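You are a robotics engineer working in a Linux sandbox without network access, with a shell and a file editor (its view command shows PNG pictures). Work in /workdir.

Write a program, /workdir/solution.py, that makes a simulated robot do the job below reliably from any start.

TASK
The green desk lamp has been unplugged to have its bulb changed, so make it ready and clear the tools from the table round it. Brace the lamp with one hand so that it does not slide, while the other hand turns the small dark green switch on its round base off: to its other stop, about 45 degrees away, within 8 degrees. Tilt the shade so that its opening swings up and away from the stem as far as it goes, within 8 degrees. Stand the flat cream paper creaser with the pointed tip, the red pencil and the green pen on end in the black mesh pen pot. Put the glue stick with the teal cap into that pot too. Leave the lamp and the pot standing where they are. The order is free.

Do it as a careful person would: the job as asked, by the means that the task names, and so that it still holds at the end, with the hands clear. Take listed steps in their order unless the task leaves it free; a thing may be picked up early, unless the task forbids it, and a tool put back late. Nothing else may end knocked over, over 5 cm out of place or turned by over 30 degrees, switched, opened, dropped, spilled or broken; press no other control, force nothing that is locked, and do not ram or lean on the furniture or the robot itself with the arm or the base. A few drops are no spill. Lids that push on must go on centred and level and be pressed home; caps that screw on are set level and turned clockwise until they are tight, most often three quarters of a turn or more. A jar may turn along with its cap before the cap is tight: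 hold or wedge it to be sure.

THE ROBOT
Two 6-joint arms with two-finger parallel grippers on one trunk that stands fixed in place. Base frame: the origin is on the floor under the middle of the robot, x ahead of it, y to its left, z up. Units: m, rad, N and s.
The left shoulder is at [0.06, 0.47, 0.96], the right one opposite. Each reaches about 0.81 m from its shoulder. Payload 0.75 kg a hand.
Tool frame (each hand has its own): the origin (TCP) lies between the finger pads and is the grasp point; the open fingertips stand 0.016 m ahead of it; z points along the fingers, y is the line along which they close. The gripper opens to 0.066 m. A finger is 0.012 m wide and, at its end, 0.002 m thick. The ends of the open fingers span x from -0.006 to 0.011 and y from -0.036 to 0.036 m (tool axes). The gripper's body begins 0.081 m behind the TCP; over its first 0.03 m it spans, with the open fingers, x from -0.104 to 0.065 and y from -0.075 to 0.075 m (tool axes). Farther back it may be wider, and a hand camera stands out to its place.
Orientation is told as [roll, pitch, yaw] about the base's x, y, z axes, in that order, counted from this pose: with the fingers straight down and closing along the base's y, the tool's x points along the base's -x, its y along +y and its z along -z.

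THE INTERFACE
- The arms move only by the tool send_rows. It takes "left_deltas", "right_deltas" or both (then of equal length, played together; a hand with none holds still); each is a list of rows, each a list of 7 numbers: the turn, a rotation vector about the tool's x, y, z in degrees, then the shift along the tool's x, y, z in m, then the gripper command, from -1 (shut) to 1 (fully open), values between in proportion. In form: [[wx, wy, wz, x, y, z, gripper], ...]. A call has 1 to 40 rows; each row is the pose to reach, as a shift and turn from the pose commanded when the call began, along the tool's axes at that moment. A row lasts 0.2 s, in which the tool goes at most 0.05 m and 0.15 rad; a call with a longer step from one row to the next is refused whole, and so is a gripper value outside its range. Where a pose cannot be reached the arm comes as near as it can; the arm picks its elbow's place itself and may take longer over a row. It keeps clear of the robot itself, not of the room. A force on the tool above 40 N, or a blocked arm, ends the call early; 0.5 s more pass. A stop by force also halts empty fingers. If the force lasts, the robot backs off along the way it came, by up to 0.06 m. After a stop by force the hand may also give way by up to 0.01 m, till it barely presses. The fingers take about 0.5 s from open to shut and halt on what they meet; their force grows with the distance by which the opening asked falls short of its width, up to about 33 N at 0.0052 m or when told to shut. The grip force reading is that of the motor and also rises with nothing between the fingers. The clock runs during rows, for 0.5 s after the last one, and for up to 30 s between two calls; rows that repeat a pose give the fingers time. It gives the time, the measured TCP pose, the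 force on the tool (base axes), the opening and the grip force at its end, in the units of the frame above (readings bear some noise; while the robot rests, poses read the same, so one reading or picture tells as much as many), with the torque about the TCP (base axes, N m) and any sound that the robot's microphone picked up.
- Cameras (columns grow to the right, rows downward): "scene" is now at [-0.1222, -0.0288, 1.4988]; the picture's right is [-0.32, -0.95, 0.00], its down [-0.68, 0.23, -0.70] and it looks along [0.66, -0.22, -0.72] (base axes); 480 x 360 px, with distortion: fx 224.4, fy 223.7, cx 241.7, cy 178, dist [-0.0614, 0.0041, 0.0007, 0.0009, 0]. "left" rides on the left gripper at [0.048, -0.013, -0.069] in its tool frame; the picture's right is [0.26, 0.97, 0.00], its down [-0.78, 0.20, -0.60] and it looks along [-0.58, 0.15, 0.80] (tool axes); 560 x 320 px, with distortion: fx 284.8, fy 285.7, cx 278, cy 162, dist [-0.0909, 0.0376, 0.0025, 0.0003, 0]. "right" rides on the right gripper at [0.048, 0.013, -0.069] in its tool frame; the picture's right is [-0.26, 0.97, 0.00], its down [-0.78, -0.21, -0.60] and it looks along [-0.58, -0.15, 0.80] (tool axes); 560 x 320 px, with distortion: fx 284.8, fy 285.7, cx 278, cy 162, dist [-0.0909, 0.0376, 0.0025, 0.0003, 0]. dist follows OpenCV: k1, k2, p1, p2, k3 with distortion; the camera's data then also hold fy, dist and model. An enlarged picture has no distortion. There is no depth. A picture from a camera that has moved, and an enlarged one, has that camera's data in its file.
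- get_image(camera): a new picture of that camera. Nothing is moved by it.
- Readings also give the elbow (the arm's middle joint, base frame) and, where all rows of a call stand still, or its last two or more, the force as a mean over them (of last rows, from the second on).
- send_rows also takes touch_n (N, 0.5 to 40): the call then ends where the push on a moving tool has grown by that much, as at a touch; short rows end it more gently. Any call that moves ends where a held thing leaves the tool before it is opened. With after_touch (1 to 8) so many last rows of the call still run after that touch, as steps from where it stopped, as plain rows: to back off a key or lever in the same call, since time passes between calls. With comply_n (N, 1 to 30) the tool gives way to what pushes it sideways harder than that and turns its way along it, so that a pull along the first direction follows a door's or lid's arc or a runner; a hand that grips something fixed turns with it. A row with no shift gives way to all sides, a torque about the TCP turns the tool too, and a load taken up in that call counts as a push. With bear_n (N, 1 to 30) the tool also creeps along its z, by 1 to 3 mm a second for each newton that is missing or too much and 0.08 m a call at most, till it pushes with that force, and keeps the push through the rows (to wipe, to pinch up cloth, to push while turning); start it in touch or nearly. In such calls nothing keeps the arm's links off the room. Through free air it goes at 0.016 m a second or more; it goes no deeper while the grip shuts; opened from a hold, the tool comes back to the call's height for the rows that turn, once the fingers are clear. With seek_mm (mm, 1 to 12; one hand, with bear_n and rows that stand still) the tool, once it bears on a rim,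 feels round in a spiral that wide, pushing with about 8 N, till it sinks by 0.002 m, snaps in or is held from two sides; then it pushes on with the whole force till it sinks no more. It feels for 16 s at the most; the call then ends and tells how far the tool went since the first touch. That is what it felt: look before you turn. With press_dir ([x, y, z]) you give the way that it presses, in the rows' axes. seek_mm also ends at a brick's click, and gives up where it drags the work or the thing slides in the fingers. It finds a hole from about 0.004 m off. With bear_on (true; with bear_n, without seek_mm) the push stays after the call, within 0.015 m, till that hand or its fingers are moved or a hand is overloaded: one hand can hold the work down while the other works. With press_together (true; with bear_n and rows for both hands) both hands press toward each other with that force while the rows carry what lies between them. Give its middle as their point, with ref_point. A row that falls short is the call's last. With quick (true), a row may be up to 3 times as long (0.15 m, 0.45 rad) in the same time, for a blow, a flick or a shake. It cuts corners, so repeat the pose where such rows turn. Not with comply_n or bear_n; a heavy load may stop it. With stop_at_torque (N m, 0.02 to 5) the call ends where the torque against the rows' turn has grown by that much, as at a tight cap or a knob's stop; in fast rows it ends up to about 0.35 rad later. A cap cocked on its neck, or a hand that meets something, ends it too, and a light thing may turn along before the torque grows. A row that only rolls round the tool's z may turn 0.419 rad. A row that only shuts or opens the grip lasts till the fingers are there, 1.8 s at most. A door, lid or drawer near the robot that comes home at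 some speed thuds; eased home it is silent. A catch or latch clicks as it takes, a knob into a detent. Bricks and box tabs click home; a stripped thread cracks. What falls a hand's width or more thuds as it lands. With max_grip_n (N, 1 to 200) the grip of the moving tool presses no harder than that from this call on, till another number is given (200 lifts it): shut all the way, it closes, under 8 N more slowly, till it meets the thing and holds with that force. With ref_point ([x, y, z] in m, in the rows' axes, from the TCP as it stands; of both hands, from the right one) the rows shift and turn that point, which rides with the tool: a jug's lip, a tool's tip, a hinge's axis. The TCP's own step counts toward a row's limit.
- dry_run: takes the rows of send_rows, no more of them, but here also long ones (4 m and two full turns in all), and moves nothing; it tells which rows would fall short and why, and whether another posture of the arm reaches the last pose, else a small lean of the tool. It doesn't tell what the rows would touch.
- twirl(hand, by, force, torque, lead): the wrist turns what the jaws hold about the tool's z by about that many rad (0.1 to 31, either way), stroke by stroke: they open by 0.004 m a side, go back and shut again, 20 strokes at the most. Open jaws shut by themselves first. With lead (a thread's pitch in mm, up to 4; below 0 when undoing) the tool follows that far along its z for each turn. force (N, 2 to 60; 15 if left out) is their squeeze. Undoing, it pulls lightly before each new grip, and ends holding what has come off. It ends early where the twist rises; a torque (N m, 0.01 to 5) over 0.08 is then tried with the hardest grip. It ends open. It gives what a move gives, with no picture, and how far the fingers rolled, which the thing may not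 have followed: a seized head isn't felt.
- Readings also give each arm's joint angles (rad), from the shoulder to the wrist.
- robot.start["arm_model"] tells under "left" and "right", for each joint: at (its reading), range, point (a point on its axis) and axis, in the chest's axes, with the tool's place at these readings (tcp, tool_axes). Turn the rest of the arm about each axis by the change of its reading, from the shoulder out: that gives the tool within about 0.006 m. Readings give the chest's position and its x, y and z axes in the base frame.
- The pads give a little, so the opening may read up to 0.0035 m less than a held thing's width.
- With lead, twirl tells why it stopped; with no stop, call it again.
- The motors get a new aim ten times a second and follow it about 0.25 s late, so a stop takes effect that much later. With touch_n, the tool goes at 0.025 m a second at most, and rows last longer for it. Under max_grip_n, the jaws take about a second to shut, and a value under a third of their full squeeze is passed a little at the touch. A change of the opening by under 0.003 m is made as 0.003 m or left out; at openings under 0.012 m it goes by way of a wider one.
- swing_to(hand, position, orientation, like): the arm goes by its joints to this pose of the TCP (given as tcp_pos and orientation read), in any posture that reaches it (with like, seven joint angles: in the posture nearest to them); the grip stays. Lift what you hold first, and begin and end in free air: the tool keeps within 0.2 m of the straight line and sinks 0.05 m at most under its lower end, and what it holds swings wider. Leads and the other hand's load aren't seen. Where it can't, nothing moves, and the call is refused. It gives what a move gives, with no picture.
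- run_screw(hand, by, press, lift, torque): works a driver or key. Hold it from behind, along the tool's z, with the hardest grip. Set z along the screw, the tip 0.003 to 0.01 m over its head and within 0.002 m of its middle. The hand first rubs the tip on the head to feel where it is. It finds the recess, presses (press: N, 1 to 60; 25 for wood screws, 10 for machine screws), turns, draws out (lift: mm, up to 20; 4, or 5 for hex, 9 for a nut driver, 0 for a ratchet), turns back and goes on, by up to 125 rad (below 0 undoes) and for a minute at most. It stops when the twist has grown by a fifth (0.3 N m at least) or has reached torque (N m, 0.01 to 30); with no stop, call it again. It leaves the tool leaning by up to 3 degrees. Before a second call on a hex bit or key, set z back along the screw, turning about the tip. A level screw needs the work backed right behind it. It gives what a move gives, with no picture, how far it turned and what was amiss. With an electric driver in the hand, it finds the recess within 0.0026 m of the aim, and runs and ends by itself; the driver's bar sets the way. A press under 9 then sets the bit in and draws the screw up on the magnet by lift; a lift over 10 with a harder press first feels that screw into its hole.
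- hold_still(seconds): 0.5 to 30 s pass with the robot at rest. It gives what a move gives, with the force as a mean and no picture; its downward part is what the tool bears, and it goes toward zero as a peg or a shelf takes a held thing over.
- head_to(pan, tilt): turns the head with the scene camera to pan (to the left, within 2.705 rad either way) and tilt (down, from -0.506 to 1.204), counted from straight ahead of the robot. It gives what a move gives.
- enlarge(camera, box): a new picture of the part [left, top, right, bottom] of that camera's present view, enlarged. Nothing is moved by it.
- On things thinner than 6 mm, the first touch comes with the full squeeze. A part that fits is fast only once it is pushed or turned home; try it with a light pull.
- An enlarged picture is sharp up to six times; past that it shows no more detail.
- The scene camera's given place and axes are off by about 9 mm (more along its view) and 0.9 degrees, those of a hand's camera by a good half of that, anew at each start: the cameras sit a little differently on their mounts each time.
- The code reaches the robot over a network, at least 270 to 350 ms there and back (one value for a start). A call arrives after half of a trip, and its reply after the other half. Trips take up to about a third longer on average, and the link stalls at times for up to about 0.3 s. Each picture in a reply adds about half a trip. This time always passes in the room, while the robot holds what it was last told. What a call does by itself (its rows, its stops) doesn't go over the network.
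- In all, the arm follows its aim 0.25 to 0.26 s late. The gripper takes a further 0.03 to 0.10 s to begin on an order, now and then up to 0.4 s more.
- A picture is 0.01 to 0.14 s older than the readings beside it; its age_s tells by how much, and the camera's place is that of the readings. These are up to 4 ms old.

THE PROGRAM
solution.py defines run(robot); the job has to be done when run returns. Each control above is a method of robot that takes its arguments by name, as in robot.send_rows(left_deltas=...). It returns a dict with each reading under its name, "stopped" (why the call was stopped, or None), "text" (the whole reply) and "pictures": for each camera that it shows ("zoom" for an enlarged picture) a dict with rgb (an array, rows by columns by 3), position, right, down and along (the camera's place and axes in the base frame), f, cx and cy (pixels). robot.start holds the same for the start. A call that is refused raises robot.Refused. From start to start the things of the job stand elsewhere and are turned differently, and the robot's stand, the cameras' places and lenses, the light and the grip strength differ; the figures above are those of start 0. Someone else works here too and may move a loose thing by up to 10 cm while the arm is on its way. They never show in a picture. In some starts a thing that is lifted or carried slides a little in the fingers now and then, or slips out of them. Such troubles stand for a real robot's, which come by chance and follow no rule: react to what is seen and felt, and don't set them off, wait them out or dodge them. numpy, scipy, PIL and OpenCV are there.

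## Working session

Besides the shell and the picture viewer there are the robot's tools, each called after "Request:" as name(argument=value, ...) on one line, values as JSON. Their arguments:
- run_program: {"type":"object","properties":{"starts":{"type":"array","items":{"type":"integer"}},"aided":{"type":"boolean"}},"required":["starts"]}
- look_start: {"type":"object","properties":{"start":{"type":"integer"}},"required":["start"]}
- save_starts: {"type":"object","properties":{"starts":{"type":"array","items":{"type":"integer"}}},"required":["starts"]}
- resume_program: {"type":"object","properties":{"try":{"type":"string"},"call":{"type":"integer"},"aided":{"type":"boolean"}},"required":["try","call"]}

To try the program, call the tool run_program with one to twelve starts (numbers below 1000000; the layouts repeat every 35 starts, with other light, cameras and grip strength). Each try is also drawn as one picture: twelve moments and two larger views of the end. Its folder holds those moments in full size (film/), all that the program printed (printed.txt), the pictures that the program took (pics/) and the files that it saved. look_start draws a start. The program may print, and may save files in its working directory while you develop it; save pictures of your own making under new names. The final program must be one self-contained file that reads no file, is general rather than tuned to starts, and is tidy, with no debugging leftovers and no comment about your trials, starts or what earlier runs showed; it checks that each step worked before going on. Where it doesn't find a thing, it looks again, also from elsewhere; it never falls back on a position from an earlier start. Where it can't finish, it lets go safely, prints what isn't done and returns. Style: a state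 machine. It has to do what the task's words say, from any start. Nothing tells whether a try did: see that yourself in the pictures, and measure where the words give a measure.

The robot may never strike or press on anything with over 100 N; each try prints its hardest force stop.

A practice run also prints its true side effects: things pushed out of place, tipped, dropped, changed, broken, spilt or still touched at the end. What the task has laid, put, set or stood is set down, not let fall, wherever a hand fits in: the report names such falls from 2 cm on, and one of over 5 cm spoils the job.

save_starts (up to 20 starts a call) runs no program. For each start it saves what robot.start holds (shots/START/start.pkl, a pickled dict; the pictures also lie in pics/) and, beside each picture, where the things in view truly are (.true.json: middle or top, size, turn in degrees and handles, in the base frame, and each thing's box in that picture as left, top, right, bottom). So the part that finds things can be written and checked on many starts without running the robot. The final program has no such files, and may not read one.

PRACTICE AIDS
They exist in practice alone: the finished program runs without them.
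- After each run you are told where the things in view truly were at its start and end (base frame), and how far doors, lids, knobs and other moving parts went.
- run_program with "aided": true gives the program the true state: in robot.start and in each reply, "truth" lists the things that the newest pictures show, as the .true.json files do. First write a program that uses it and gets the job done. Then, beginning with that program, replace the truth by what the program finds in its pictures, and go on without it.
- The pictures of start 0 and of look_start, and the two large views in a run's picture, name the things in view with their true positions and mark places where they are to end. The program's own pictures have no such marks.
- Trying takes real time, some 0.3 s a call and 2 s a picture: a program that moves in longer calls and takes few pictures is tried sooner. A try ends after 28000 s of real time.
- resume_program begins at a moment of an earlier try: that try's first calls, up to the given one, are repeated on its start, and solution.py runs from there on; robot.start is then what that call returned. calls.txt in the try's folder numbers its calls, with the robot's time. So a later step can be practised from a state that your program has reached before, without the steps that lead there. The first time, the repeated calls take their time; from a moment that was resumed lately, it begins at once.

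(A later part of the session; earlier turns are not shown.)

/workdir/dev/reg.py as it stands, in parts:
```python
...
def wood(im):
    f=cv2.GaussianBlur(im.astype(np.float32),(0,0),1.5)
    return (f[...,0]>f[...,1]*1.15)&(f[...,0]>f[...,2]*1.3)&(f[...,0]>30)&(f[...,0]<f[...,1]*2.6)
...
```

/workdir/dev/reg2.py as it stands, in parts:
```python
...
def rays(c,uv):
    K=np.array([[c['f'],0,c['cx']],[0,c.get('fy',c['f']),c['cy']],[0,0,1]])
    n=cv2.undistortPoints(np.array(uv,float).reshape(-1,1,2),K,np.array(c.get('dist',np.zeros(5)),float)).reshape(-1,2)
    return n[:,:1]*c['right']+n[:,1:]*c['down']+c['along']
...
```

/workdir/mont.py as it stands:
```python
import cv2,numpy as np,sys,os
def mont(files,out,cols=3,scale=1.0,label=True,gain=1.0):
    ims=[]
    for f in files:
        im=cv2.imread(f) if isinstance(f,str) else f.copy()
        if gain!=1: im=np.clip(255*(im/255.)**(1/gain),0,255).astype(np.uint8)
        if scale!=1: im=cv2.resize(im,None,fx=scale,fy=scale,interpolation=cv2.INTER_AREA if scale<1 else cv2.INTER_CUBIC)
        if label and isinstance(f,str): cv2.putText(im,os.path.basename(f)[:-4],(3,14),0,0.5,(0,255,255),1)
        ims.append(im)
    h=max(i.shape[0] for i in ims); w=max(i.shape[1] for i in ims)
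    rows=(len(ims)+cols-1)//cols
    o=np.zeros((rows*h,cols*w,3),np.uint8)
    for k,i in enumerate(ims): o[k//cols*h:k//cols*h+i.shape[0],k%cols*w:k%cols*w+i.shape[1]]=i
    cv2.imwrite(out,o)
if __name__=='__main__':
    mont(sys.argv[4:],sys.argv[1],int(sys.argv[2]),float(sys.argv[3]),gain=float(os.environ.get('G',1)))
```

```bash
mkdir -p /workdir/src; cd /workdir/src; cat > 10_geometry.py <<'E'
import cv2
import numpy as np
from scipy.ndimage import map_coordinates
from scipy.optimize import least_squares
from scipy.spatial.transform import Rotation

TABLE = 0.75
UP = np.array([0.0, 0.0, 1.0])
FINGERS_DOWN = np.diag([-1.0, 1.0, -1.0])
SIDES = {"left": 1, "right": -1}


class Trouble(Exception):
    """A step did not work; the state machine decides how to go on."""


# ---------------------------------------------------------------- geometry

def unit(v):
    v = np.asarray(v, float)
    return v / np.linalg.norm(v, axis=-1, keepdims=True)


def length(v):
    return np.linalg.norm(v, axis=-1)


def wrap(angle):
    return (angle + np.pi) % (2 * np.pi) - np.pi


def turn(rotvec):
    return Rotation.from_rotvec(np.array(rotvec, float)).as_matrix()


def turn_vector(matrix):
    return Rotation.from_matrix(matrix).as_rotvec()


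def about_y(angle):
    return turn(np.multiply.outer(angle, [0.0, 1.0, 0.0]))


def about_z(angle):
    return turn(np.multiply.outer(angle, UP))


def heading(angle):
    """Level unit vector(s) at this bearing."""
    return np.stack([np.cos(angle), np.sin(angle), np.zeros_like(angle)], -1)


def bearing(v):
    return np.arctan2(v[..., 1], v[..., 0])


def leaning(towards, tilt, roll):
    """Tool axes with the fingers tilted from straight down towards a bearing, then rolled."""
    return about_z(towards) @ about_y(-np.asarray(tilt)) @ FINGERS_DOWN @ about_z(roll)


def combinations(*ranges):
    return [grid.ravel() for grid in np.meshgrid(*ranges, indexing="ij")]


def at_height(point, z):
    return np.array([point[0], point[1], z])


def ring(centre, radius, count=48):
    return centre + radius * heading(np.linspace(0, 2 * np.pi, count, endpoint=False))


# ---------------------------------------------------------------- kinematics

UPPER_ARM, FOREARM, HAND, ARM_BEND = 0.3059, 0.300, 0.1998, 0.196
# The wrist's pitch is kept positive, so that no path crosses its singularity.
JOINT_LOW = np.array([-1.2, -1.2, 0.12, -2.92, 0.2, -2.85])
JOINT_HIGH = np.array([1.9, 1.185, 2.9, 2.92, 2.12, 2.85])
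HOME = np.array([0.0, -0.335, 1.585, 0.0, 1.9, 0.0])


def shoulder(side):
    return np.array([0.06, 0.47 * side, 0.96])


def forward(side, q):
    """TCP, tool axes, elbow and forearm axes for joint angles (one set or many)."""
    q = np.asarray(q, float)
    base = about_z(-side * q[..., 0])
    elbow = shoulder(side) + UPPER_ARM * (base @ about_y(q[..., 1] + ARM_BEND))[..., 2]
    forearm = base @ about_y(q[..., 1] + q[..., 2]) @ about_z(-side * q[..., 3])
    axes = forearm @ about_y(q[..., 4]) @ about_z(-side * q[..., 5])
    return elbow + FOREARM * forearm[..., 2] + HAND * axes[..., 2], axes, elbow, forearm


def inverse(side, tcp, axes):
    """Joint angles for tool poses, and how far (rad) they stay within their limits."""
    wrist = tcp - HAND * axes[..., 2] - shoulder(side)
    span = np.clip(length(wrist), 0.05, UPPER_ARM + FOREARM - 1e-6)
    slope = np.arctan2(length(wrist[..., :2]), wrist[..., 2])
    upper = slope - np.arccos((UPPER_ARM ** 2 + span ** 2 - FOREARM ** 2) / (2 * UPPER_ARM * span))
    lower = slope + np.arccos((FOREARM ** 2 + span ** 2 - UPPER_ARM ** 2) / (2 * FOREARM * span))
    rest = np.swapaxes(about_z(bearing(wrist)) @ about_y(lower), -1, -2) @ axes
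    q = np.stack([-side * bearing(wrist), upper - ARM_BEND, lower - upper + ARM_BEND,
                  -side * np.arctan2(rest[..., 1, 2], rest[..., 0, 2]),
                  np.arccos(np.clip(rest[..., 2, 2], -1, 1)),
                  -side * np.arctan2(rest[..., 2, 1], -rest[..., 2, 0])], -1)
    room = np.minimum(q - JOINT_LOW, JOINT_HIGH - q).min(-1)
    return q, np.minimum(room, 5 * (UPPER_ARM + FOREARM - 0.008 - length(wrist)))


def joint_loads(side, q):
    """Rough torque of the arm's weight on joints 2 to 5."""
    tcp, axes, elbow, forearm = forward(side, q)
    wrist = tcp - HAND * axes[:, 2]
    pitch = heading(np.pi / 2 - side * q[0])
    weights = [(6.5, tcp - 0.1 * axes[:, 2]), (7.5, 0.4 * elbow + 0.6 * wrist), (8.0, (shoulder(side) + elbow) / 2)]
    joints = [(shoulder(side), pitch, 3), (elbow, pitch, 2), (wrist, -side * forearm[:, 2], 1), (wrist, forearm[:, 1], 1)]
    return np.array([sum(np.cross(axis, at - point)[2] * -weight for weight, at in weights[:count])
                     for point, axis, count in joints])
E
cat > 20_views.py <<'E'
# ---------------------------------------------------------------- pictures

PIXEL = 0.001


class View:
    """A picture with its camera's lens and calibrated pose."""

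    def __init__(self, picture, position, axes):
        self.picture, self.position, self.axes = picture, position, axes
        self.rgb = picture["rgb"]
        self.size = np.array(self.rgb.shape[1::-1])
        self.focal = np.array([picture["f"], picture.get("fy", picture["f"])])
        self.centre = np.array([picture["cx"], picture["cy"]])
        self.dist = np.array(picture.get("dist", np.zeros(5)), float)

    def project(self, points):
        local = (points - self.position) @ self.axes
        depth = np.maximum(local[..., 2], 1e-4)
        x, y = np.clip(local[..., 0] / depth, -1.6, 1.6), np.clip(local[..., 1] / depth, -1.6, 1.6)
        k1, k2, p1, p2, k3 = self.dist
        r2 = x * x + y * y
        gain = 1 + r2 * (k1 + r2 * (k2 + r2 * k3))
        bent = [x * gain + 2 * p1 * x * y + p2 * (r2 + 2 * x * x), y * gain + p1 * (r2 + 2 * y * y) + 2 * p2 * x * y]
        return np.stack(bent, -1) * self.focal + self.centre

    def inside(self, pixels, border=1):
        return np.all((pixels >= border) & (pixels <= self.size - 1 - border), -1)

    def local_rays(self, pixels):
        lens = np.array([[self.focal[0], 0, self.centre[0]], [0, self.focal[1], self.centre[1]], [0, 0, 1]])
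        flat = cv2.undistortPoints(np.array(pixels, float).reshape(-1, 1, 2), lens, self.dist).reshape(-1, 2)
        return np.c_[flat, np.ones(len(flat))]

    def on_level(self, pixels, z):
        return meet_level(self.position, self.local_rays(pixels) @ self.axes.T, z)

    def resample(self, points, image=None):
        """The picture's colours at a 2-D array of points, and which of them are in view."""
        pixels = self.project(points).astype(np.float32)
        image = self.rgb if image is None else image
        return cv2.remap(image, pixels[..., 0], pixels[..., 1], cv2.INTER_LINEAR), self.inside(pixels)


def meet_level(origin, rays, z):
    return origin + rays * ((z - origin[2]) / rays[..., 2:])


def camera_axes(picture):
    return turn(turn_vector(np.array([picture["right"], picture["down"], picture["along"]]).T))


def level_grid(low, high, z):
    """Points of a level patch: rows run along x, columns along y."""
    x, y = np.meshgrid(np.arange(low[0], high[0] - 1e-6, PIXEL), np.arange(low[1], high[1] - 1e-6, PIXEL), indexing="ij")
    return np.stack([x, y, np.full_like(x, z)], -1)


def blur(image, sigma):
    return cv2.GaussianBlur(image.astype(np.float32), (0, 0), sigma)


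def shrink(mask, size):
    return cv2.erode(mask.astype(np.uint8), np.ones((size, size), np.uint8)) > 0


def wooden(image):
    r, g, b = np.moveaxis(blur(image, 1.2), -1, 0)
    return (r > 1.12 * g) & (r > 1.3 * b) & (r > 18) & (r < 2.8 * g)


def grain(image, seen):
    """The wood's grain with even contrast, and where there is wood."""
    mask = shrink(wooden(image) & seen, 5)
    grey = np.log(image.astype(np.float32) @ np.float32([0.5, 0.4, 0.1]) + 5) * mask
    band = mask * (blur(grey, 1) / (blur(mask, 1) + 1e-4) - blur(grey, 4) / (blur(mask, 4) + 1e-4))
    return band / np.sqrt(blur(band * band, 10) + 1e-5), mask


class TableMap:
    """The table top from above, stitched from enlarged scene pictures."""

    LOW, HIGH = np.array([0.15, -0.55]), np.array([0.85, 0.60])

    def __init__(self, views):
        self.points = level_grid(self.LOW, self.HIGH, TABLE)
        self.origin, self.axes = views[0].position, views[0].axes
        total, weight = 0, 0
        for view in views:
            image, seen = view.resample(self.points)
            share = cv2.distanceTransform(seen.astype(np.uint8), cv2.DIST_L2, 3).clip(0, 200)
            total, weight = total + image * share[..., None], weight + share
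        self.image = (total / np.maximum(weight, 1e-3)[..., None]).astype(np.uint8)
        self.seen = weight > 0
        self.grain, self.wood = grain(self.image, self.seen)

    def cell(self, point):
        index = np.round((np.asarray(point)[..., :2] - self.LOW) / PIXEL).astype(int)
        return np.clip(index, 0, np.array(self.seen.shape) - 1)

    def match(self, view, reach, tolerance):
        """Pixels of a hand picture whose grain is found in the map, with their places there."""
        (top, left), (bottom, right) = self.cell(view.position - 0.4), self.cell(view.position + 0.4)
        points = self.points[top:bottom, left:right]
        image, seen = view.resample(points)
        distance = length(points - view.position)
        band, mask = grain(image, seen & (distance < min(0.48, 3.0 * (view.position[2] - TABLE))))
        padded = np.pad(self.grain, reach)[top:, left:]
        half = 24 if mask.sum() > 20000 else 15
        step = int(np.clip(np.sqrt(mask.sum() / 150), 7, 24))
        found = []
        for i in range(half, band.shape[0] - half, step):
            for j in range(half, band.shape[1] - half, step):
                patch = np.s_[i - half:i + half + 1, j - half:j + half + 1]
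                if mask[patch].mean() < 0.6:
                    continue
                window = padded[i - half:i + half + 1 + 2 * reach, j - half:j + half + 1 + 2 * reach]
                fit = cv2.matchTemplate(window, band[patch], cv2.TM_CCOEFF_NORMED)
                _, best, _, (col, row) = cv2.minMaxLoc(fit)
                if best > 0.33 and 0 < col < 2 * reach and 0 < row < 2 * reach:
                    shift = [row - reach + peak(*fit[row - 1:row + 2, col]), col - reach + peak(*fit[row, col - 1:col + 2]), 0]
                    found.append((points[i, j], points[i, j] + PIXEL * np.array(shift)))
        if len(found) < 12:
            return None
        expected, actual = np.array(found).transpose(1, 0, 2)
        _, agree = cv2.findHomography(expected[:, :2] / PIXEL, actual[:, :2] / PIXEL, cv2.RANSAC, tolerance / PIXEL)
        if agree is None or agree.sum() < max(12, 0.25 * len(found)):
            return None
        agree = agree.ravel() > 0
        return view.project(expected[agree]), actual[agree]


def peak(before, best, after):
    return 0.5 * (before - after) / (before - 2 * best + after - 1e-9)


# ---------------------------------------------------------------- calibration

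# Outline of the two open fingertips as the right hand's camera sees them (tool axes).
FINGER_OUTLINES = np.array([
    [(15.3, -49.1, -20), (8.2, -32.1, 16), (-1.7, -32.2, 16), (-7.2, -30.6, -20)],
    [(-17.4, 37.2, -20), (-1.4, 32.7, 16), (8.5, 32.9, 16), (14.6, 51.6, -20)]]) / 1000


class Calibration:
    """Running estimate of what the readings get wrong.

    It holds the pose error of the scene camera and, for each arm, the joints' zero errors, their
    sag under load and the pose error of the hand camera. Each hand picture that is matched with
    the table map refines it; the joints' play at that moment is estimated along with it.
    """

    SCENE_SPREAD = [0.012] * 3 + [0.01] * 3
    ARM_SPREAD = [0.015, 0.015, 0.02, 0.04, 0.03, 0.08] + [0.002, 0.003, 0.006, 0.006] + [0.005] * 3 + [0.006] * 3
    PLAY = np.array([0.002, 0.0015, 0.002, 0.002, 0.003, 0.0025])

    def __init__(self):
        self.state = np.zeros(6 + 2 * len(self.ARM_SPREAD))
        self.information = np.diag(np.array(self.SCENE_SPREAD + 2 * self.ARM_SPREAD) ** -2.0)
        self.play = {side: np.zeros(6) for side in SIDES.values()}
        self.mount = {}

    def part(self, side):
        start = 6 + (side < 0) * len(self.ARM_SPREAD)
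        return slice(start, start + len(self.ARM_SPREAD))

    def scene_pose(self, position, axes, state=None):
        error = (self.state if state is None else state)[:6]
        return position + axes @ error[:3], axes @ turn(error[3:])

    def scene_view(self, picture):
        return View(picture, *self.scene_pose(np.array(picture["position"]), camera_axes(picture)))

    def joint_errors(self, side, q, state=None, play=None):
        error = (self.state if state is None else state)[self.part(side)]
        return error[:6] + np.r_[0, error[6:10] * joint_loads(side, q), 0] + (self.play[side] if play is None else play)

    def camera_in_tool(self, side, state=None):
        error = (self.state if state is None else state)[self.part(side)]
        position, axes = self.mount[side]
        return position + error[10:13], turn(error[13:]) @ axes

    def hand_pose(self, side, q, state=None, play=None):
        tcp, axes, _, _ = forward(side, q + self.joint_errors(side, q, state, play))
        position, lens_axes = self.camera_in_tool(side, state)
        return tcp + axes @ position, axes @ lens_axes

    def update(self, side, misfit):
        """Gauss-Newton steps on misfit(state, play), weighed against what is known so far."""
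        count = len(self.state)
        prior = np.zeros((count + 6, count + 6))
        prior[:count, :count], prior[count:, count:] = self.information, np.diag(self.PLAY ** -2)
        start = np.r_[self.state, np.zeros(6)]
        active = np.r_[:6, self.part(side), count:count + 6]
        z = start.copy()
        for _ in range(3):
            residual = misfit(z[:count], z[count:])
            slope = np.zeros((len(residual), len(z)))
            for k in active:
                nudged = z + 1e-6 * (np.arange(len(z)) == k)
                slope[:, k] = (misfit(nudged[:count], nudged[count:]) - residual) / 1e-6
            total = prior + slope.T @ slope
            z = z - np.linalg.solve(total, prior @ (z - start) + slope.T @ residual)
        information = np.linalg.inv(np.linalg.inv(total)[:count, :count])
        return z[:count], z[count:], information, (z - start) @ prior @ (z - start)

    def register(self, side, q, picture, table, scene_picture, rough):
        """Match a hand picture with the map and learn from it. Tells whether that worked."""
        view = View(picture, *self.hand_pose(side, q))
        scene = np.array(scene_picture["position"]), camera_axes(scene_picture)
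        for reach, tolerance in ([(55, 0.003), (12, 0.0015), (5, 0.001)] if rough else [(14, 0.0015), (5, 0.001)]):
            pairs = table.match(view, reach, tolerance)
            if pairs is None:
                return False
            hand_rays, scene_rays = view.local_rays(pairs[0]), (pairs[1] - table.origin) @ table.axes
            noise = np.array([0.0004, 0.0007]) * np.sqrt(max(1, len(hand_rays) / 12))

            def misfit(state, play):
                position, axes = self.hand_pose(side, q, state, play)
                origin, scene_axes = self.scene_pose(*scene, state)
                gap = meet_level(position, hand_rays @ axes.T, TABLE) - meet_level(origin, scene_rays @ scene_axes.T, TABLE)
                return (gap[:, :2] / noise).ravel()

            state, play, information, surprise = self.update(side, misfit)
            view = View(picture, *self.hand_pose(side, q, state, play))
        if surprise > 120:
            return False
        self.state, self.play[side], self.information = state, play, information
        return True

    def fit_fingertips(self, side, pictures):
        """Find where the hand camera sits from the outline of the open fingers."""
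        red = blur(np.mean([np.log(picture["rgb"][..., 0] + 10.0) for picture in pictures], 0), 0.8)
        view = View(pictures[0], *self.mount[side])
        corners = FINGER_OUTLINES * [1, -side, 1]
        points = np.concatenate([np.linspace(finger[k], finger[k + 1], n)[1:-1]
                                 for finger in corners for k, n in enumerate((22, 10, 22))])
        along = np.concatenate([np.tile(finger[k + 1] - finger[k], (n - 2, 1))
                                for finger in corners for k, n in enumerate((22, 10, 22))])
        outward = -side * unit(view.project(points + 0.01 * along) - view.project(points)) @ [[0, -1], [1, 0]]
        shift = np.zeros(3)
        for span, step, width in ((0.016, 0.001, 3.0), (0.0015, 0.00025, 1.2)):
            shifts = shift + np.array(combinations(*[np.arange(-span, span + step / 2, step)] * 3)).T
            pixels = view.project(points - shifts[:, None])
            edge = np.tanh(2 * (sample(red, pixels + width * outward) - sample(red, pixels - width * outward))).mean(1)
            shift = shifts[edge.argmax()]
        if edge.max() < 0.35:
            return
        seen = view.project(corners.reshape(-1, 3) - shift)

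        def misfit(state, _):
            placed = View(pictures[0], *self.camera_in_tool(side, state))
            return ((placed.project(corners.reshape(-1, 3)) - seen) / 2.5).ravel()

        self.state, _, self.information, _ = self.update(side, misfit)


def sample(image, pixels):
    return map_coordinates(image, [pixels[..., 1], pixels[..., 0]], order=1, mode="nearest")
E
cat > 40_planning.py <<'E'
# ---------------------------------------------------------------- keeping clear

MAX_OPENING = 0.066
FINGERTIP = np.array([0.0035, 0.0, 0.016])
PLATFORM_FRONT, PLATFORM_TOP = 0.17, 0.835


def finger_balls(opening):
    """Balls (x, y, z, radius in tool axes) that fill the two fingers."""
    one = [(x, r, z, r) for z, r, xs in ((14, 2, (0.5, 6.5)), (7, 3, (-2, 8)), (-1, 4.5, (-4, 9.5)), (-11, 6.5, (-6, 11)),
                                         (-23, 9, (-9, 12)), (-36, 11, (-13, 15)), (-51, 12, (-19, 0, 19)),
                                         (-68, 12, (-11, 11))) for x in xs]
    one = np.array(one) / 1000 + [0, opening / 2, 0, 0]
    return np.r_[one, one * [1, -1, 1, 1]]


def body_balls(side):
    """Balls that fill the rail, the two camera housings and the wrist."""
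    rail = [(x, y, -88, 15) for x in (-12, 12) for y in np.linspace(-62, 62, 7)]
    housing = [(x, y, z, 19) for x, z in ((-77, -124), (-102, -113)) for y in (-12, 12)] + [(-48, 0, -130, 16)]
    camera = [(53, -13 * side, -82, 16), (33, -13 * side, -86, 9)]
    wrist = [(-6, 0, -120, 34), (0, 0, -160, 36), (0, 0, -200, 38)]
    return np.array(rail + housing + camera + wrist) / 1000


def arm_balls(side, q, carried):
    """Centres and radii of the balls of a whole arm; carried are those that ride on the tool."""
    tcp, axes, elbow, forearm = forward(side, q)
    hand = tcp[:, None] + carried[:, :3] @ np.swapaxes(axes, 1, 2)
    lower = elbow[:, None] + np.linspace(0, 0.26, 7)[:, None] * forearm[:, None, :, 2]
    upper = elbow[:, None] + np.array([0.2, 0.4, 0.6])[:, None] * (shoulder(side) - elbow)[:, None]
    return np.concatenate([hand, lower, upper], 1), np.r_[carried[:, 3], [0.045, 0.038, 0.036, 0.04, 0.05, 0.05, 0.042], [0.06] * 3]


def cone_distance(points, start, end, start_radius, end_radius):
    """Signed distance of points from a solid cone with flat ends."""
    size = length(end - start)
    offset = points - start
    along = offset @ ((end - start) / size)
    radial = np.sqrt(np.maximum(np.einsum("...i,...i", offset, offset) - along ** 2, 0))
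    flare = (end_radius - start_radius) / size
    side = (radial - start_radius - flare * np.clip(along, 0, size)) / np.hypot(1, flare)
    ends = np.maximum(-along, along - size)
    return np.hypot(np.maximum(side, 0), np.maximum(ends, 0)) + np.minimum(np.maximum(side, ends), 0)


class Space:
    """The room that one arm has to move in."""

    def __init__(self, side, carried, cones, other=None, free=0):
        """The first `free` carried balls are about to touch the table, and don't count against it."""
        self.side, self.carried, self.cones, self.other, self.free = side, carried, cones, other, free

    def clearance(self, q):
        q = np.asarray(q)
        flat = q.reshape(-1, 6)
        gaps = [self.batch(flat[k:k + 400]) for k in range(0, len(flat), 400)]
        return np.concatenate(gaps or [np.zeros(0)]).reshape(q.shape[:-1])

    def batch(self, q):
        centres, radii = arm_balls(self.side, q, self.carried)
        gap = centres[..., 2] - TABLE
        gap[:, :self.free] = 1.0
        platform = np.maximum(centres[..., 0] - PLATFORM_FRONT, centres[..., 2] - PLATFORM_TOP)
        gap = np.minimum(gap, platform)
        for cone in self.cones:
            gap = np.minimum(gap, cone_distance(centres, *cone))
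        if self.other is not None:
            squares = (centres ** 2).sum(-1)[..., None] - 2 * centres @ self.other[0].T + (self.other[0] ** 2).sum(-1)
            gap = np.minimum(gap, (np.sqrt(np.maximum(squares, 0)) - self.other[1]).min(-1) - 0.012)
        gap = (gap - radii).min(-1)
        hand = len(self.carried)
        own = length(centres[:, :hand] - shoulder(self.side) + 0.04 * UP) - radii[:hand] - 0.11
        return np.minimum(gap, own.min(-1))

    def route(self, start, goal, margin=0.025):
        """Waypoints from start to goal that keep the margin, or as much of it as the two ends allow."""
        ends = np.array([start, goal])
        at_ends = self.clearance(ends)

        def passable(a, b):
            q = np.linspace(a, b, 2 + int(travel(a, b) / 0.012))
            needed = np.min([gap - 0.003 + 0.1 * travel(q, end) for gap, end in zip(at_ends, ends)], 0)
            return np.all(self.clearance(q) > np.minimum(margin, needed))

        if passable(start, goal):
            return ends
        rng = np.random.default_rng(0)
        trees = [[(start,)], [(goal,)]]
        for attempt in range(1500):
            grown, other = trees[attempt % 2], trees[1 - attempt % 2]
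            aim = start + rng.uniform() * (goal - start) + rng.normal(size=6) * [0.3, 0.4, 0.4, 0.5, 0.5, 0.5]
            aim = np.clip(aim, JOINT_LOW, JOINT_HIGH)
            branch = min(grown, key=lambda path: travel(path[-1], aim))
            aim = branch[-1] + (aim - branch[-1]) * min(1, rng.uniform(0.05, 0.3) / travel(branch[-1], aim))
            if not passable(branch[-1], aim):
                continue
            grown.append(branch + (aim,))
            link = min(other, key=lambda path: travel(path[-1], aim))
            if passable(aim, link[-1]):
                path = list(grown[-1] + link[::-1])[::1 - 2 * (attempt % 2)]
                short = [0]
                while short[-1] < len(path) - 1:
                    short.append(next(k for k in range(len(path) - 1, short[-1], -1)
                                      if k == short[-1] + 1 or passable(path[short[-1]], path[k])))
                return np.array([path[k] for k in short])
        raise Trouble("there is no clear way for the arm")


def travel(a, b):
    """About how far the hand's parts go between two postures."""
    return length((np.asarray(a) - b) * [0.55, 0.55, 0.42, 0.18, 0.22, 0.12])


def solve_line(side, tcps, axes):
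    """Joint angles along rows of poses (..., n), and the least room that they leave to the limits."""
    q, room = inverse(side, tcps, np.broadcast_to(axes, tcps.shape + (3,)))
    smooth = np.abs(np.diff(q, axis=-2)).max((-1, -2)) < 1.0
    return q, np.where(smooth, room.min(-1), -1.0)
E
cat > 50_arm.py <<'E'
# ---------------------------------------------------------------- moving

class Arm:
    """One arm, moved in calibrated joint angles with its friction allowed for."""

    FRICTION = np.array([0.004, 0.017, 0.0095, 0.004, 0.008, 0.007])

    def __init__(self, rig, name):
        self.rig, self.name, self.side = rig, name, SIDES[name]
        self.command = self.read_joints()
        self.droop = np.array([0, 0.018, 0.0045, 0, 0.001, 0])
        self.direction = np.zeros(6)
        self.grip = 1.0
        self.held = None

    def read_joints(self):
        return np.delete(np.array(self.rig.state[self.name + "_joint angles"], float), 2)

    def joints(self):
        q = self.read_joints()
        return q + self.rig.calibration.joint_errors(self.side, q)

    def pose(self):
        return forward(self.side, self.joints())[:2]

    def opening(self):
        return self.rig.state[self.name + "_opening"]

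    def follow(self, waypoints, speed=0.2, opening=None, learn=True, **options):
        """Go through waypoints, easing in and out. Tells why the move was stopped, if it was."""
        waypoints = np.array(waypoints)
        marks = np.r_[0, np.cumsum(travel(waypoints[1:], waypoints[:-1]) + 1e-9)]
        count = int(np.ceil(1.5 * marks[-1] / (0.2 * speed)))
        ease = np.linspace(0, 1, count + 2)[1:]
        path = np.stack([np.interp(marks[-1] * ease ** 2 * (3 - 2 * ease), marks, q) for q in waypoints.T], -1)
        commands, turning_point = [], waypoints[0].copy()
        for q in path:
            moved = np.abs(q - turning_point) > 0.002
            self.direction = np.where(moved, np.sign(q - turning_point), self.direction)
            turning_point = np.where(moved, q, turning_point)
            commands.append(q - self.rig.calibration.joint_errors(self.side, q) - self.droop + self.FRICTION * self.direction)
        if opening is not None:
            self.grip = grip_value(opening)
        stopped = self.send(commands + commands[-1:], **options)
        if learn and not stopped:
            miss = np.clip(self.joints() - waypoints[-1], -0.015, 0.015)
            self.droop += 0.7 * miss * (np.abs(waypoints[-1] - waypoints[0]) > 0.002)
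        return stopped

    def send(self, commands, **options):
        """Play joint commands as rows of tool poses."""
        fine = []
        for a, b in zip([self.command] + commands[:-1], commands):
            (p, q), (r, s) = forward(self.side, [a, b])[:2]
            steps = max(length(q - p) / 0.045, length(turn_vector(r.T @ s)) / 0.135, 1e-3)
            fine.extend(np.linspace(a, b, 1 + int(np.ceil(steps)))[1:])
        for k in range(0, len(fine), 40):
            origin, origin_axes = forward(self.side, self.command)[:2]
            tcps, axes = forward(self.side, fine[k:k + 40])[:2]
            rows = np.c_[np.degrees(turn_vector(origin_axes.T @ axes)), (tcps - origin) @ origin_axes, np.full(len(tcps), self.grip)]
            reply = self.rig.call("send_rows", **{self.name + "_deltas": rows.tolist()}, **options)
            self.command = fine[k:k + 40][-1]
            if reply["stopped"]:
                self.command = self.read_joints()
                return reply["stopped"]
        return None

    def settle(self, goal, tolerance=0.0012):
        """Nudge the arm until the tool rests at this posture."""
        tcp, axes = forward(self.side, goal)[:2]
        for _ in range(3):
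            if length(self.pose()[0] - tcp) < tolerance and length(turn_vector(self.pose()[1].T @ axes)) < 0.02:
                break
            self.follow([self.joints(), goal])

    def line(self, tcp, axes=None, speed=0.08, settle=False, **options):
        """Move the tool straight to a pose."""
        start, start_axes = self.pose()
        axes = start_axes if axes is None else axes
        share = np.linspace(0, 1, 9)[:, None]
        q, room = solve_line(self.side, start + share * (tcp - start),
                             start_axes @ turn(share * turn_vector(start_axes.T @ axes)))
        if room < -0.03:
            raise Trouble(f"the {self.name} arm can't go that way")
        stopped = self.follow(q, speed, **options)
        if settle and not stopped:
            self.settle(q[-1])
        return stopped

    def set_opening(self, opening, **options):
        self.grip = grip_value(opening)
        self.send([self.command] * 4, **options)


def grip_value(opening):
    return float(np.clip(2 * opening / MAX_OPENING - 1, -1, 1))


class Rig:
    """The robot with its latest readings, its cameras and their calibration."""

    def __init__(self, robot):
        self.robot, self.state = robot, robot.start
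        self.calibration = Calibration()
        self.arms = {name: Arm(self, name) for name in SIDES}
        self.overview, self.tiles, self.table = None, [], None
        for name, side in SIDES.items():
            picture = robot.start["pictures"][name]
            axes = Rotation.from_euler("xyz", robot.start[name + "_orientation"]).as_matrix() @ FINGERS_DOWN
            self.calibration.mount[side] = (axes.T @ (picture["position"] - np.array(robot.start[name + "_tcp_pos"])),
                                            axes.T @ camera_axes(picture))

    def call(self, control, **arguments):
        try:
            reply = getattr(self.robot, control)(**arguments)
        except self.robot.Refused as refusal:
            raise Trouble(f"{control} was refused: {refusal}") from refusal
        if "clock" in reply:
            self.state = reply
        return reply

    def picture(self, camera):
        return self.call("get_image", camera=camera)["pictures"][camera]

    def close_up(self, points, least=84):
        """An enlarged scene picture that holds these points."""
        view = self.calibration.scene_view(self.overview)
        pixels = view.project(np.reshape(points, (-1, 3)))
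        width = min(max(least, *(np.ptp(pixels, axis=0) * [1, 4 / 3])), view.size[0])
        half = np.array([width / 2, width * 3 / 8])
        middle = np.clip((pixels.min(0) + pixels.max(0)) / 2, half, view.size - half)
        box = np.round(np.r_[middle - half, middle + half]).astype(int).tolist()
        return self.calibration.scene_view(self.call("enlarge", camera="scene", box=box)["pictures"]["zoom"])

    def map_table(self):
        self.call("head_to", pan=0.0, tilt=0.85)
        self.overview = self.picture("scene")
        self.tiles = [self.close_up(np.array([(x + dx, y + dy, TABLE) for dx in (-depth, depth) for dy in (-0.15, 0.15)])).picture
                      for x, depth in ((0.32, 0.13), (0.61, 0.19)) for y in (-0.39, -0.12, 0.15, 0.42)]
        self.restitch()

    def restitch(self):
        self.table = TableMap([self.calibration.scene_view(tile) for tile in self.tiles])

    def hand_look(self, arm, rough=False):
        """A hand picture; where it shows enough of the table, it also refines the calibration."""
        picture = self.picture(arm.name)
        matched = self.calibration.register(arm.side, arm.read_joints(), picture, self.table, self.overview, rough)
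        return View(picture, *self.calibration.hand_pose(arm.side, arm.read_joints())), matched
E
cd /workdir; cat > dev/rec.py <<'E'


# ---- development recorder
import pickle, time
LOG = []
TRUTH = {}
NOTES = []
def note(*a):
    s = ' '.join(np.array2string(x, precision=4, suppress_small=True) if isinstance(x, np.ndarray) else (f'{x:.4f}' if isinstance(x, float) else str(x)) for x in a)
    NOTES.append(s)
_call = Rig.call
def _logged(self, control, **kw):
    r = _call(self, control, **kw)
    for t in r.get('truth', []): TRUTH[t['name']] = t
    LOG.append(dict(control=control, kw=kw, reply=r, state={k: v for k, v in self.state.items() if k not in ('pictures', 'text')},
                    cal=(self.calibration.state.copy(), {k: v.copy() for k, v in self.calibration.play.items()})))
    if r.get('stopped'): note('#%d STOPPED' % len(LOG), r['stopped'])
    return r
Rig.call = _logged
def dump(rig, **extra):
    open('notes.txt', 'w').write('\n'.join(NOTES) + '\n')
    pickle.dump(dict(log=LOG, start=rig.robot.start, cal=rig.calibration.__dict__, truth=TRUTH, overview=rig.overview, tiles=rig.tiles, **extra), open('log.pkl', 'wb'))
E
cat > dev/e3.py <<'E'
def rough_lamp(c):
    c=np.array(c); return [(at_height(c,TABLE),at_height(c,0.80),0.09,0.09),(at_height(c,TABLE),at_height(c,1.0),0.04,0.05),(at_height(c,0.97),at_height(c,1.135),0.125,0.09)]
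def tcones(T):
    C=rough_lamp(T['green desk lamp']['centre'])
    p=np.array(T['pen pot']['centre']); C.append((at_height(p,TABLE),at_height(p,.85),.04,.04))
    if 'glue stick' in T: p=np.array(T['glue stick']['centre']); C.append((at_height(p,TABLE),at_height(p,.85),.013,.013))
    return C
def space(rig,arm,cones,opening=0.066,free=0):
    o=[a for a in rig.arms.values() if a is not arm][0]
    c,r=arm_balls(o.side,o.joints()[None],np.r_[finger_balls(o.opening()),body_balls(o.side)])
    return Space(arm.side,np.r_[finger_balls(opening),body_balls(arm.side)],cones,(c[0],r),free)
def calibrate(rig,cones):
    for arm in rig.arms.values():
        if travel(arm.joints(),HOME)>0.03: arm.follow([arm.joints(),HOME])
    rig.map_table()
    for arm in rig.arms.values():
        pics=[]
        for k,(x,y,z,tilt,roll) in enumerate([(0.36,0.33,0.95,-10,0),(0.38,0.28,0.94,20,70),(0.36,0.25,0.94,25,-60)]):
            p=np.array([x,y*arm.side,z]); R=leaning(bearing(p-shoulder(arm.side)),np.radians(tilt),np.radians(roll)*arm.side)
            q,room=inverse(arm.side,p,R); sp=space(rig,arm,cones)
            if room<0 or sp.clearance(q)<0.02: note('skip',room,sp.clearance(q)); continue
            arm.follow(sp.route(arm.joints(),q))
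            if k==0: rig.calibration.fit_fingertips(arm.side,[rig.picture(arm.name)])
            before=arm.pose()[0]; t=time.process_time()
            v,ok=rig.hand_look(arm,rough=k==0)
            note(arm.name,k,ok,'jump',(arm.pose()[0]-before)*1000,time.process_time()-t)
        arm.follow(space(rig,arm,cones).route(arm.joints(),HOME))
        rig.restitch()
def run(robot):
    rig=Rig(robot)
    for t in robot.start['truth']: TRUTH[t['name']]=t
    try:
        cones=tcones(TRUTH); calibrate(rig,cones)
        c=np.array(TRUTH['green desk lamp']['centre'])
        rig.close_up(ring(at_height(c,0.77),0.09)); rig.close_up(ring(at_height(c,1.06),0.12)); rig.close_up(np.r_[ring(at_height(c,1.1),0.1),ring(at_height(c,0.75),0.09)])
        rng=np.random.default_rng(int(c[0]*1000))
        for arm in rig.arms.values():
            n=0
            for _ in range(3000):
                aim=at_height(c,[0.78,0.78,0.9,0.95,0.78][n]); az=rng.uniform(-np.pi,np.pi); tilt=rng.uniform(*[(.3,.9),(.9,1.3),(1.1,1.5),(1.3,1.7),(.6,1.3)][n])
                look=leaning(az,tilt,0)[:,2]; pos=aim-look*rng.uniform(*[(.18,.25),(.17,.25),(.25,.35),(.3,.4),(.17,.25)][n])
                cp,ca=rig.calibration.mount[arm.side]
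                up=rng.choice([-1,1]); r=unit(np.cross(look,UP))*up; A=np.array([r,np.cross(look,r),look]).T
                R=A@turn([-.2,0,0])@ca.T; p=pos-R@cp
                q,room=inverse(arm.side,p,R); sp=space(rig,arm,cones)
                if room<0.02 or sp.clearance(q)<0.03: continue
                arm.follow(sp.route(arm.joints(),q)); e0=length(arm.pose()[0]-p); k=len(LOG); arm.settle(q)
                before=arm.pose()[0]; e1=length(before-p); k=len(LOG)-k
                v,ok=rig.hand_look(arm)
                note(arm.name,n,ok,'track %.1f %.1f %d'%(e0*1000,e1*1000,k),'jump',np.round((arm.pose()[0]-before)*1000,1),'q',np.round(q,1),'play',np.round(np.degrees(rig.calibration.play[arm.side]),2))
                LOG[-1]['view']=(v.position,v.axes,ok)
                n+=1
                if n==5: break
            arm.follow(space(rig,arm,cones).route(arm.joints(),HOME))
        note(np.round(rig.calibration.state*1000,1))
    finally: dump(rig)
E
cat src/[1-5]*.py dev/rec.py dev/e3.py > solution.py; python3 -c "
from solution import *
q=np.array([.5,.3,1.4,.4,1.,-.7])
for s in(1,-1): print(inverse(s,*forward(s,q)[:2]),joint_loads(s,q))"
```

```text
(array([ 0.5,  0.3,  1.4,  0.4,  1. , -0.7]), np.float64(0.4925160382494756)) [ 6.17575034  3.55528709 -0.21079696  0.24980429]
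(array([ 0.5,  0.3,  1.4,  0.4,  1. , -0.7]), np.float64(0.4925160382494756)) [ 6.17575034  3.55528709 -0.21079696  0.24980429]
```

Request:
run_program(starts=[0,3,6], aided=true)

```text
start 0: the program ran to its end; ended at 112 s after 41 calls; force stops 0; side effects: none; picture: runs/006_start0/film.png
truly, at the start (base frame, m): green desk lamp middle [0.53, -0.03, 0.939], turned -90.0 degrees; lamp switch middle [0.512, 0.039, 0.79], turned to 45.0 degrees (shut 0.0, open 45.0); lamp shade middle [0.492, -0.05, 1.063], turned to 0.1 degrees (shut -35.0, open 20.0); bone folder middle [0.522, -0.172, 0.752], turned 163.0 degrees; pen pot middle [0.44, 0.14, 0.799], turned 108.0 degrees; pencil middle [0.321, 0.111, 0.754], turned 112.0 degrees; pen middle [0.353, -0.069, 0.755], turned 175.0 degrees; glue stick middle [0.411, -0.014, 0.798], turned 170.0 degrees
truly, at the end (base frame, m): green desk lamp middle [0.53, -0.03, 0.939], turned -90.0 degrees; lamp switch middle [0.512, 0.039, 0.79], turned to 45.0 degrees (shut 0.0, open 45.0); lamp shade middle [0.492, -0.05, 1.063], turned to 0.1 degrees (shut -35.0, open 20.0); bone folder middle [0.522, -0.172, 0.752], turned 163.0 degrees; pen pot middle [0.44, 0.14, 0.799], turned 108.0 degrees; pencil middle [0.321, 0.111, 0.754], turned 112.0 degrees; pen middle [0.353, -0.069, 0.755], turned 175.0 degrees; glue stick middle [0.411, -0.014, 0.798], turned 170.0 degrees
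truly, parts that move: lamp switch turns from 0 (shut) to 45 (open) degrees: 45 at the start, 45 to 45 on the way, 45 at the end; lamp shade turns from -35 (shut) to 20 (open) degrees: 0.1 at the start, 0.1 to 0.1 on the way, 0.1 at the end; glue gun switch slides from 0 (shut) to 7 (open) mm: 0 at the start, 0 to 0 on the way, 0 at the end; glue gun trigger slides from 0 (shut) to 12 (open) mm: -0 at the start, -0 to -0 on the way, -0 at the end

start 3: the program ran to its end; ended at 214 s after 67 calls; force stops 0; side effects: none; picture: runs/006_start3/film.png
truly, at the start (base frame, m): green desk lamp middle [0.506, -0.047, 0.939], turned -2.0 degrees; lamp switch middle [0.436, -0.062, 0.79], turned to 45.0 degrees (shut 0.0, open 45.0); lamp shade middle [0.524, -0.086, 1.063], turned to 0.0 degrees (shut -35.0, open 20.0); bone folder middle [0.485, -0.286, 0.752], turned -107.0 degrees; pen pot middle [0.496, 0.248, 0.799], turned 10.0 degrees; pencil middle [0.299, 0.256, 0.754], turned 87.0 degrees; pen middle [0.383, 0.096, 0.755], turned -28.0 degrees; glue stick middle [0.337, -0.059, 0.798], turned -98.0 degrees
truly, at the end (base frame, m): green desk lamp middle [0.506, -0.047, 0.939], turned -2.0 degrees; lamp switch middle [0.436, -0.062, 0.79], turned to 45.0 degrees (shut 0.0, open 45.0); lamp shade middle [0.524, -0.086, 1.063], turned to 0.0 degrees (shut -35.0, open 20.0); bone folder middle [0.485, -0.286, 0.752], turned -107.0 degrees; pen pot middle [0.496, 0.248, 0.799], turned 10.0 degrees; pencil middle [0.299, 0.256, 0.754], turned 87.0 degrees; pen middle [0.383, 0.096, 0.755], turned -28.0 degrees; glue stick middle [0.337, -0.059, 0.798], turned -98.0 degrees
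truly, parts that move: lamp switch turns from 0 (shut) to 45 (open) degrees: 45 at the start, 45 to 45 on the way, 45 at the end; lamp shade turns from -35 (shut) to 20 (open) degrees: 0 at the start, 0 to 0 on the way, 0 at the end; glue gun switch slides from 0 (shut) to 7 (open) mm: 0 at the start, 0 to 0 on the way, 0 at the end; glue gun trigger slides from 0 (shut) to 12 (open) mm: -0 at the start, -0 to -0 on the way, -0 at the end

start 6: the program ran to its end; ended at 166 s after 63 calls; force stops 0; side effects: none; picture: runs/006_start6/film.png
truly, at the start (base frame, m): green desk lamp middle [0.544, -0.055, 0.939], turned 163.0 degrees; lamp switch middle [0.615, -0.058, 0.79], turned to 45.0 degrees (shut 0.0, open 45.0); lamp shade middle [0.536, -0.013, 1.063], turned to 0.1 degrees (shut -35.0, open 20.0); bone folder middle [0.452, -0.321, 0.752], turned 95.0 degrees; pen pot middle [0.49, 0.275, 0.799], turned 45.0 degrees; pencil middle [0.323, 0.246, 0.754], turned 90.0 degrees; pen middle [0.341, 0.051, 0.755], turned 27.0 degrees; glue stick middle [0.306, -0.21, 0.798], turned 50.0 degrees
truly, at the end (base frame, m): green desk lamp middle [0.544, -0.055, 0.939], turned 163.0 degrees; lamp switch middle [0.615, -0.058, 0.79], turned to 45.0 degrees (shut 0.0, open 45.0); lamp shade middle [0.536, -0.013, 1.062], turned to 0.2 degrees (shut -35.0, open 20.0); bone folder middle [0.452, -0.321, 0.752], turned 95.0 degrees; pen pot middle [0.454, 0.337, 0.799], turned 48.0 degrees; pencil middle [0.323, 0.246, 0.754], turned 90.0 degrees; pen middle [0.341, 0.051, 0.755], turned 27.0 degrees; glue stick middle [0.306, -0.21, 0.798], turned 50.0 degrees
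truly, parts that move: lamp switch turns from 0 (shut) to 45 (open) degrees: 45 at the start, 45 to 45 on the way, 45 at the end; lamp shade turns from -35 (shut) to 20 (open) degrees: 0.1 at the start, 0.1 to 0.2 on the way, 0.2 at the end; glue gun switch slides from 0 (shut) to 7 (open) mm: 0 at the start, 0 to 0 on the way, 0 at the end; glue gun trigger slides from 0 (shut) to 12 (open) mm: -0 at the start, -0 to -0 on the way, -0 at the end
```

```bash
cd /workdir; for s in 0 3 6; do cat runs/006_start$s/notes.txt; done; head -50 runs/006_start3/calls.txt | tr '\n' ';' | cut -c1-1200
```

```text
left 0 False jump [0. 0. 0.] 0.5625
left 1 False jump [0. 0. 0.] 0.2407
left 2 False jump [0. 0. 0.] 0.2486
right 0 False jump [0. 0. 0.] 0.6042
right 1 False jump [0. 0. 0.] 0.3101
right 2 False jump [0. 0. 0.] 0.2970
left 0 False track 10.7 5.6 3 jump [0. 0. 0.] q [0.3 1.  1.  1.3 1.3 1. ] play [0. 0. 0. 0. 0. 0.]
right 0 False track 7.8 1.5 3 jump [0. 0. 0.] q [0.2 1.1 0.8 1.3 1.5 0.9] play [0. 0. 0. 0. 0. 0.]
[ 0.   0.   0.   0.   0.   0.   0.   0.   0.   0.   0.   0.   0.   0.
  0.   0.  -1.7  0.5 -2.2 -0.1 -0.3 -0.   0.   0.   0.   0.   0.   0.
  0.   0.   0.   0.   2.2 -4.4  4.5  0.4  0.4  0.4]
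left 0 True jump [-3.7996  3.0721 -0.1159] 0.9529
left 1 True jump [ 1.7005  4.5679 -0.238 ] 0.6306
left 2 True jump [-7.0818 -3.6197 -6.1617] 0.5146
right 0 False jump [0. 0. 0.] 1.0997
right 1 False jump [0. 0. 0.] 0.5454
right 2 False jump [0. 0. 0.] 0.5100
left 0 False track 18.1 3.2 3 jump [0. 0. 0.] q [ 1.3  1.1  0.7 -1.2  1.4 -1.6] play [ 0.06  0.06  0.01  0.04 -0.05  0.02]
right 0 True track 21.1 2.2 3 jump [-9.6  7.6 -3.6] q [ 1.3  1.2  0.6 -1.2  1.7 -1.6] play [ 0.02  0.    0.   -0.   -0.   -0.  ]
right 1 True track 7.9 1.0 2 jump [ 3.1 -7.9  2.2] q [ 0.8  0.3  2.2 -2.7  0.3  2.6] play [-0.08 -0.04  0.    0.02  0.05 -0.01]
right 2 False track 1.7 1.3 3 jump [0. 0. 0.] q [0.  0.8 1.5 1.6 1.7 0.6] play [-0.08 -0.04  0.    0.02  0.05 -0.01]
right 3 False track 8.4 0.8 2 jump [0. 0. 0.] q [ 0.2 -0.2  2.1  1.   0.9 -1.8] play [-0.08 -0.04  0.    0.02  0.05 -0.01]
right 4 False track 3.1 2.1 3 jump [0. 0. 0.] q [0.3 0.7 1.6 1.5 1.1 0.6] play [-0.08 -0.04  0.    0.02  0.05 -0.01]
[  9.   -4.6  19.1  -1.3 -16.4  -5.6  -8.3  16.1  -5.3   4.   17.6  18.8
  -0.1   0.2   0.2  -1.8  -4.7  -2.8   2.6  -8.   -1.8  -3.6   3.7 -18.
   6.7 -10.6 -29.7 -68.3   2.1   0.3  -1.5  -0.8  -8.4  -0.4  -0.8   3.1
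  10.7  -0.2]
left 0 False jump [0. 0. 0.] 0.6847
left 1 False jump [0. 0. 0.] 0.3040
left 2 False jump [0. 0. 0.] 0.2808
right 0 False jump [0. 0. 0.] 0.5662
right 1 False jump [0. 0. 0.] 0.5374
right 2 False jump [0. 0. 0.] 0.4874
left 0 False track 9.7 1.6 3 jump [0. 0. 0.] q [ 1.   0.6  1.8 -2.3  0.6 -0.8] play [0. 0. 0. 0. 0. 0.]
right 0 False track 10.5 1.8 3 jump [0. 0. 0.] q [0.3 0.6 1.7 1.6 0.9 0.7] play [0. 0. 0. 0. 0. 0.]
right 1 False track 2.7 0.5 3 jump [0. 0. 0.] q [ 0.2  0.8  1.4  1.   1.1 -2.2] play [0. 0. 0. 0. 0. 0.]
right 2 False track 4.4 1.5 3 jump [0. 0. 0.] q [0.1 1.1 0.9 1.6 1.7 0.9] play [0. 0. 0. 0. 0. 0.]
right 3 False track 5.7 3.0 3 jump [0. 0. 0.] q [ 0.1  0.4  1.6  1.1  1.2 -2.1] play [0. 0. 0. 0. 0. 0.]
right 4 False track 3.7 3.8 3 jump [0. 0. 0.] q [0.3 0.7 1.8 1.7 1.  0.5] play [0. 0. 0. 0. 0. 0.]
[ 0.   0.   0.   0.   0.   0.   0.   0.   0.   0.   0.   0.   0.   0.
  0.   0.   3.2 -1.5 -6.9 -0.  -0.1 -0.   0.   0.   0.   0.   0.   0.
  0.   0.   0.   0.  -1.5  0.5 -9.2  0.1 -0.6  0.1]
1 1.9 s send_rows;2 9.3 s send_rows;3 10.9 s head_to;4 11.3 s get_image;5 11.8 s enlarge;6 12.4 s enlarge;7 13.0 s enlarge;8 13.6 s enlarge;9 14.2 s enlarge;10 14.8 s enlarge;11 15.4 s enlarge;12 16.1 s enlarge;13 22.1 s send_rows;14 22.5 s get_image;15 24.7 s get_image;16 30.5 s send_rows;17 31.0 s get_image;18 37.3 s send_rows;19 37.7 s get_image;20 43.9 s send_rows;21 49.7 s send_rows;22 50.1 s get_image;23 52.4 s get_image;24 58.5 s send_rows;25 58.9 s get_image;26 65.1 s send_rows;27 65.5 s get_image;28 71.8 s send_rows;29 73.5 s enlarge;30 74.0 s enlarge;31 74.6 s enlarge;32 85.0 s send_rows;33 88.7 s send_rows;34 90.2 s send_rows;35 91.7 s send_rows;36 93.2 s send_rows;37 93.7 s get_image;38 109.6 s send_rows;39 118.7 s send_rows;40 120.0 s send_rows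;41 129.4 s send_rows;42 135.4 s send_rows;43 137.2 s send_rows;44 138.8 s send_rows;45 140.3 s send_rows;46 140.7 s get_image;47 151.3 s send_rows;48 155.9 s send_rows;49 157.4 s send_rows;50 158.9 s send_rows;
```

```bash
cd /workdir; cat > dev/off.py <<'E'
import sys,glob,pickle,time; sys.path.insert(0,'/workdir')
from mont import mont
exec('\n'.join(open(f).read() for f in sorted(glob.glob('/workdir/src/[1-9]*.py'))))
np.set_printoptions(precision=3,suppress=True,linewidth=200)
def load(run):
    D=pickle.load(open(f'/workdir/runs/{run}/log.pkl','rb'))
    cal=Calibration(); cal.__dict__.update(D['cal']); return D,cal
def rq(e,h): return np.delete(np.array(e['state'][h+'_joint angles']),2)
def hand_pics(D):
    for k,e in enumerate(D['log']):
        if e['control']=='get_image' and e['kw']['camera'] in SIDES: h=e['kw']['camera']; yield k,e,h,e['reply']['pictures'][h]
E
cat > dev/t3.py <<'E'
from off import *
D,c0=load(sys.argv[1]); cal=Calibration(); cal.mount=c0.mount
T=TableMap([cal.scene_view(t) for t in D['tiles']]); print([round(t['f']) for t in D['tiles']])
v=lambda b:cv2.cvtColor(np.clip(128+b*50,0,255).astype(np.uint8),8)
out=[T.image[...,::-1],v(T.grain)]
for n,(k,e,h,p) in enumerate(hand_pics(D)):
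    view=View(p,*cal.hand_pose(SIDES[h],rq(e,h)))
    m=T.match(view,55,0.003); print(k,h,view.position-p['position'],None if m is None else len(m[0]))
    if n==1: im,s=view.resample(T.points); out+=[im[...,::-1],v(grain(im,s)[0])]
mont(out,'/workdir/v/a.png',2,0.75)
E
cd dev; python3 t3.py 006_start0
```

```text
[1063, 1215, 1210, 1048, 1241, 1263, 1259, 1216]
11 left [0. 0. 0.] 90
12 left [0.001 0.    0.001] 88
14 left [ 0.001 -0.001  0.   ] 27
16 left [ 0. -0.  0.] 55
19 right [-0.  0. -0.] 167
20 right [0. 0. 0.] 172
22 right [ 0.    -0.001 -0.   ] 91
24 right [0.    0.001 0.   ] 136
33 left [-0.    -0.    -0.001] None
39 right [ 0.001 -0.     0.001] 47
```

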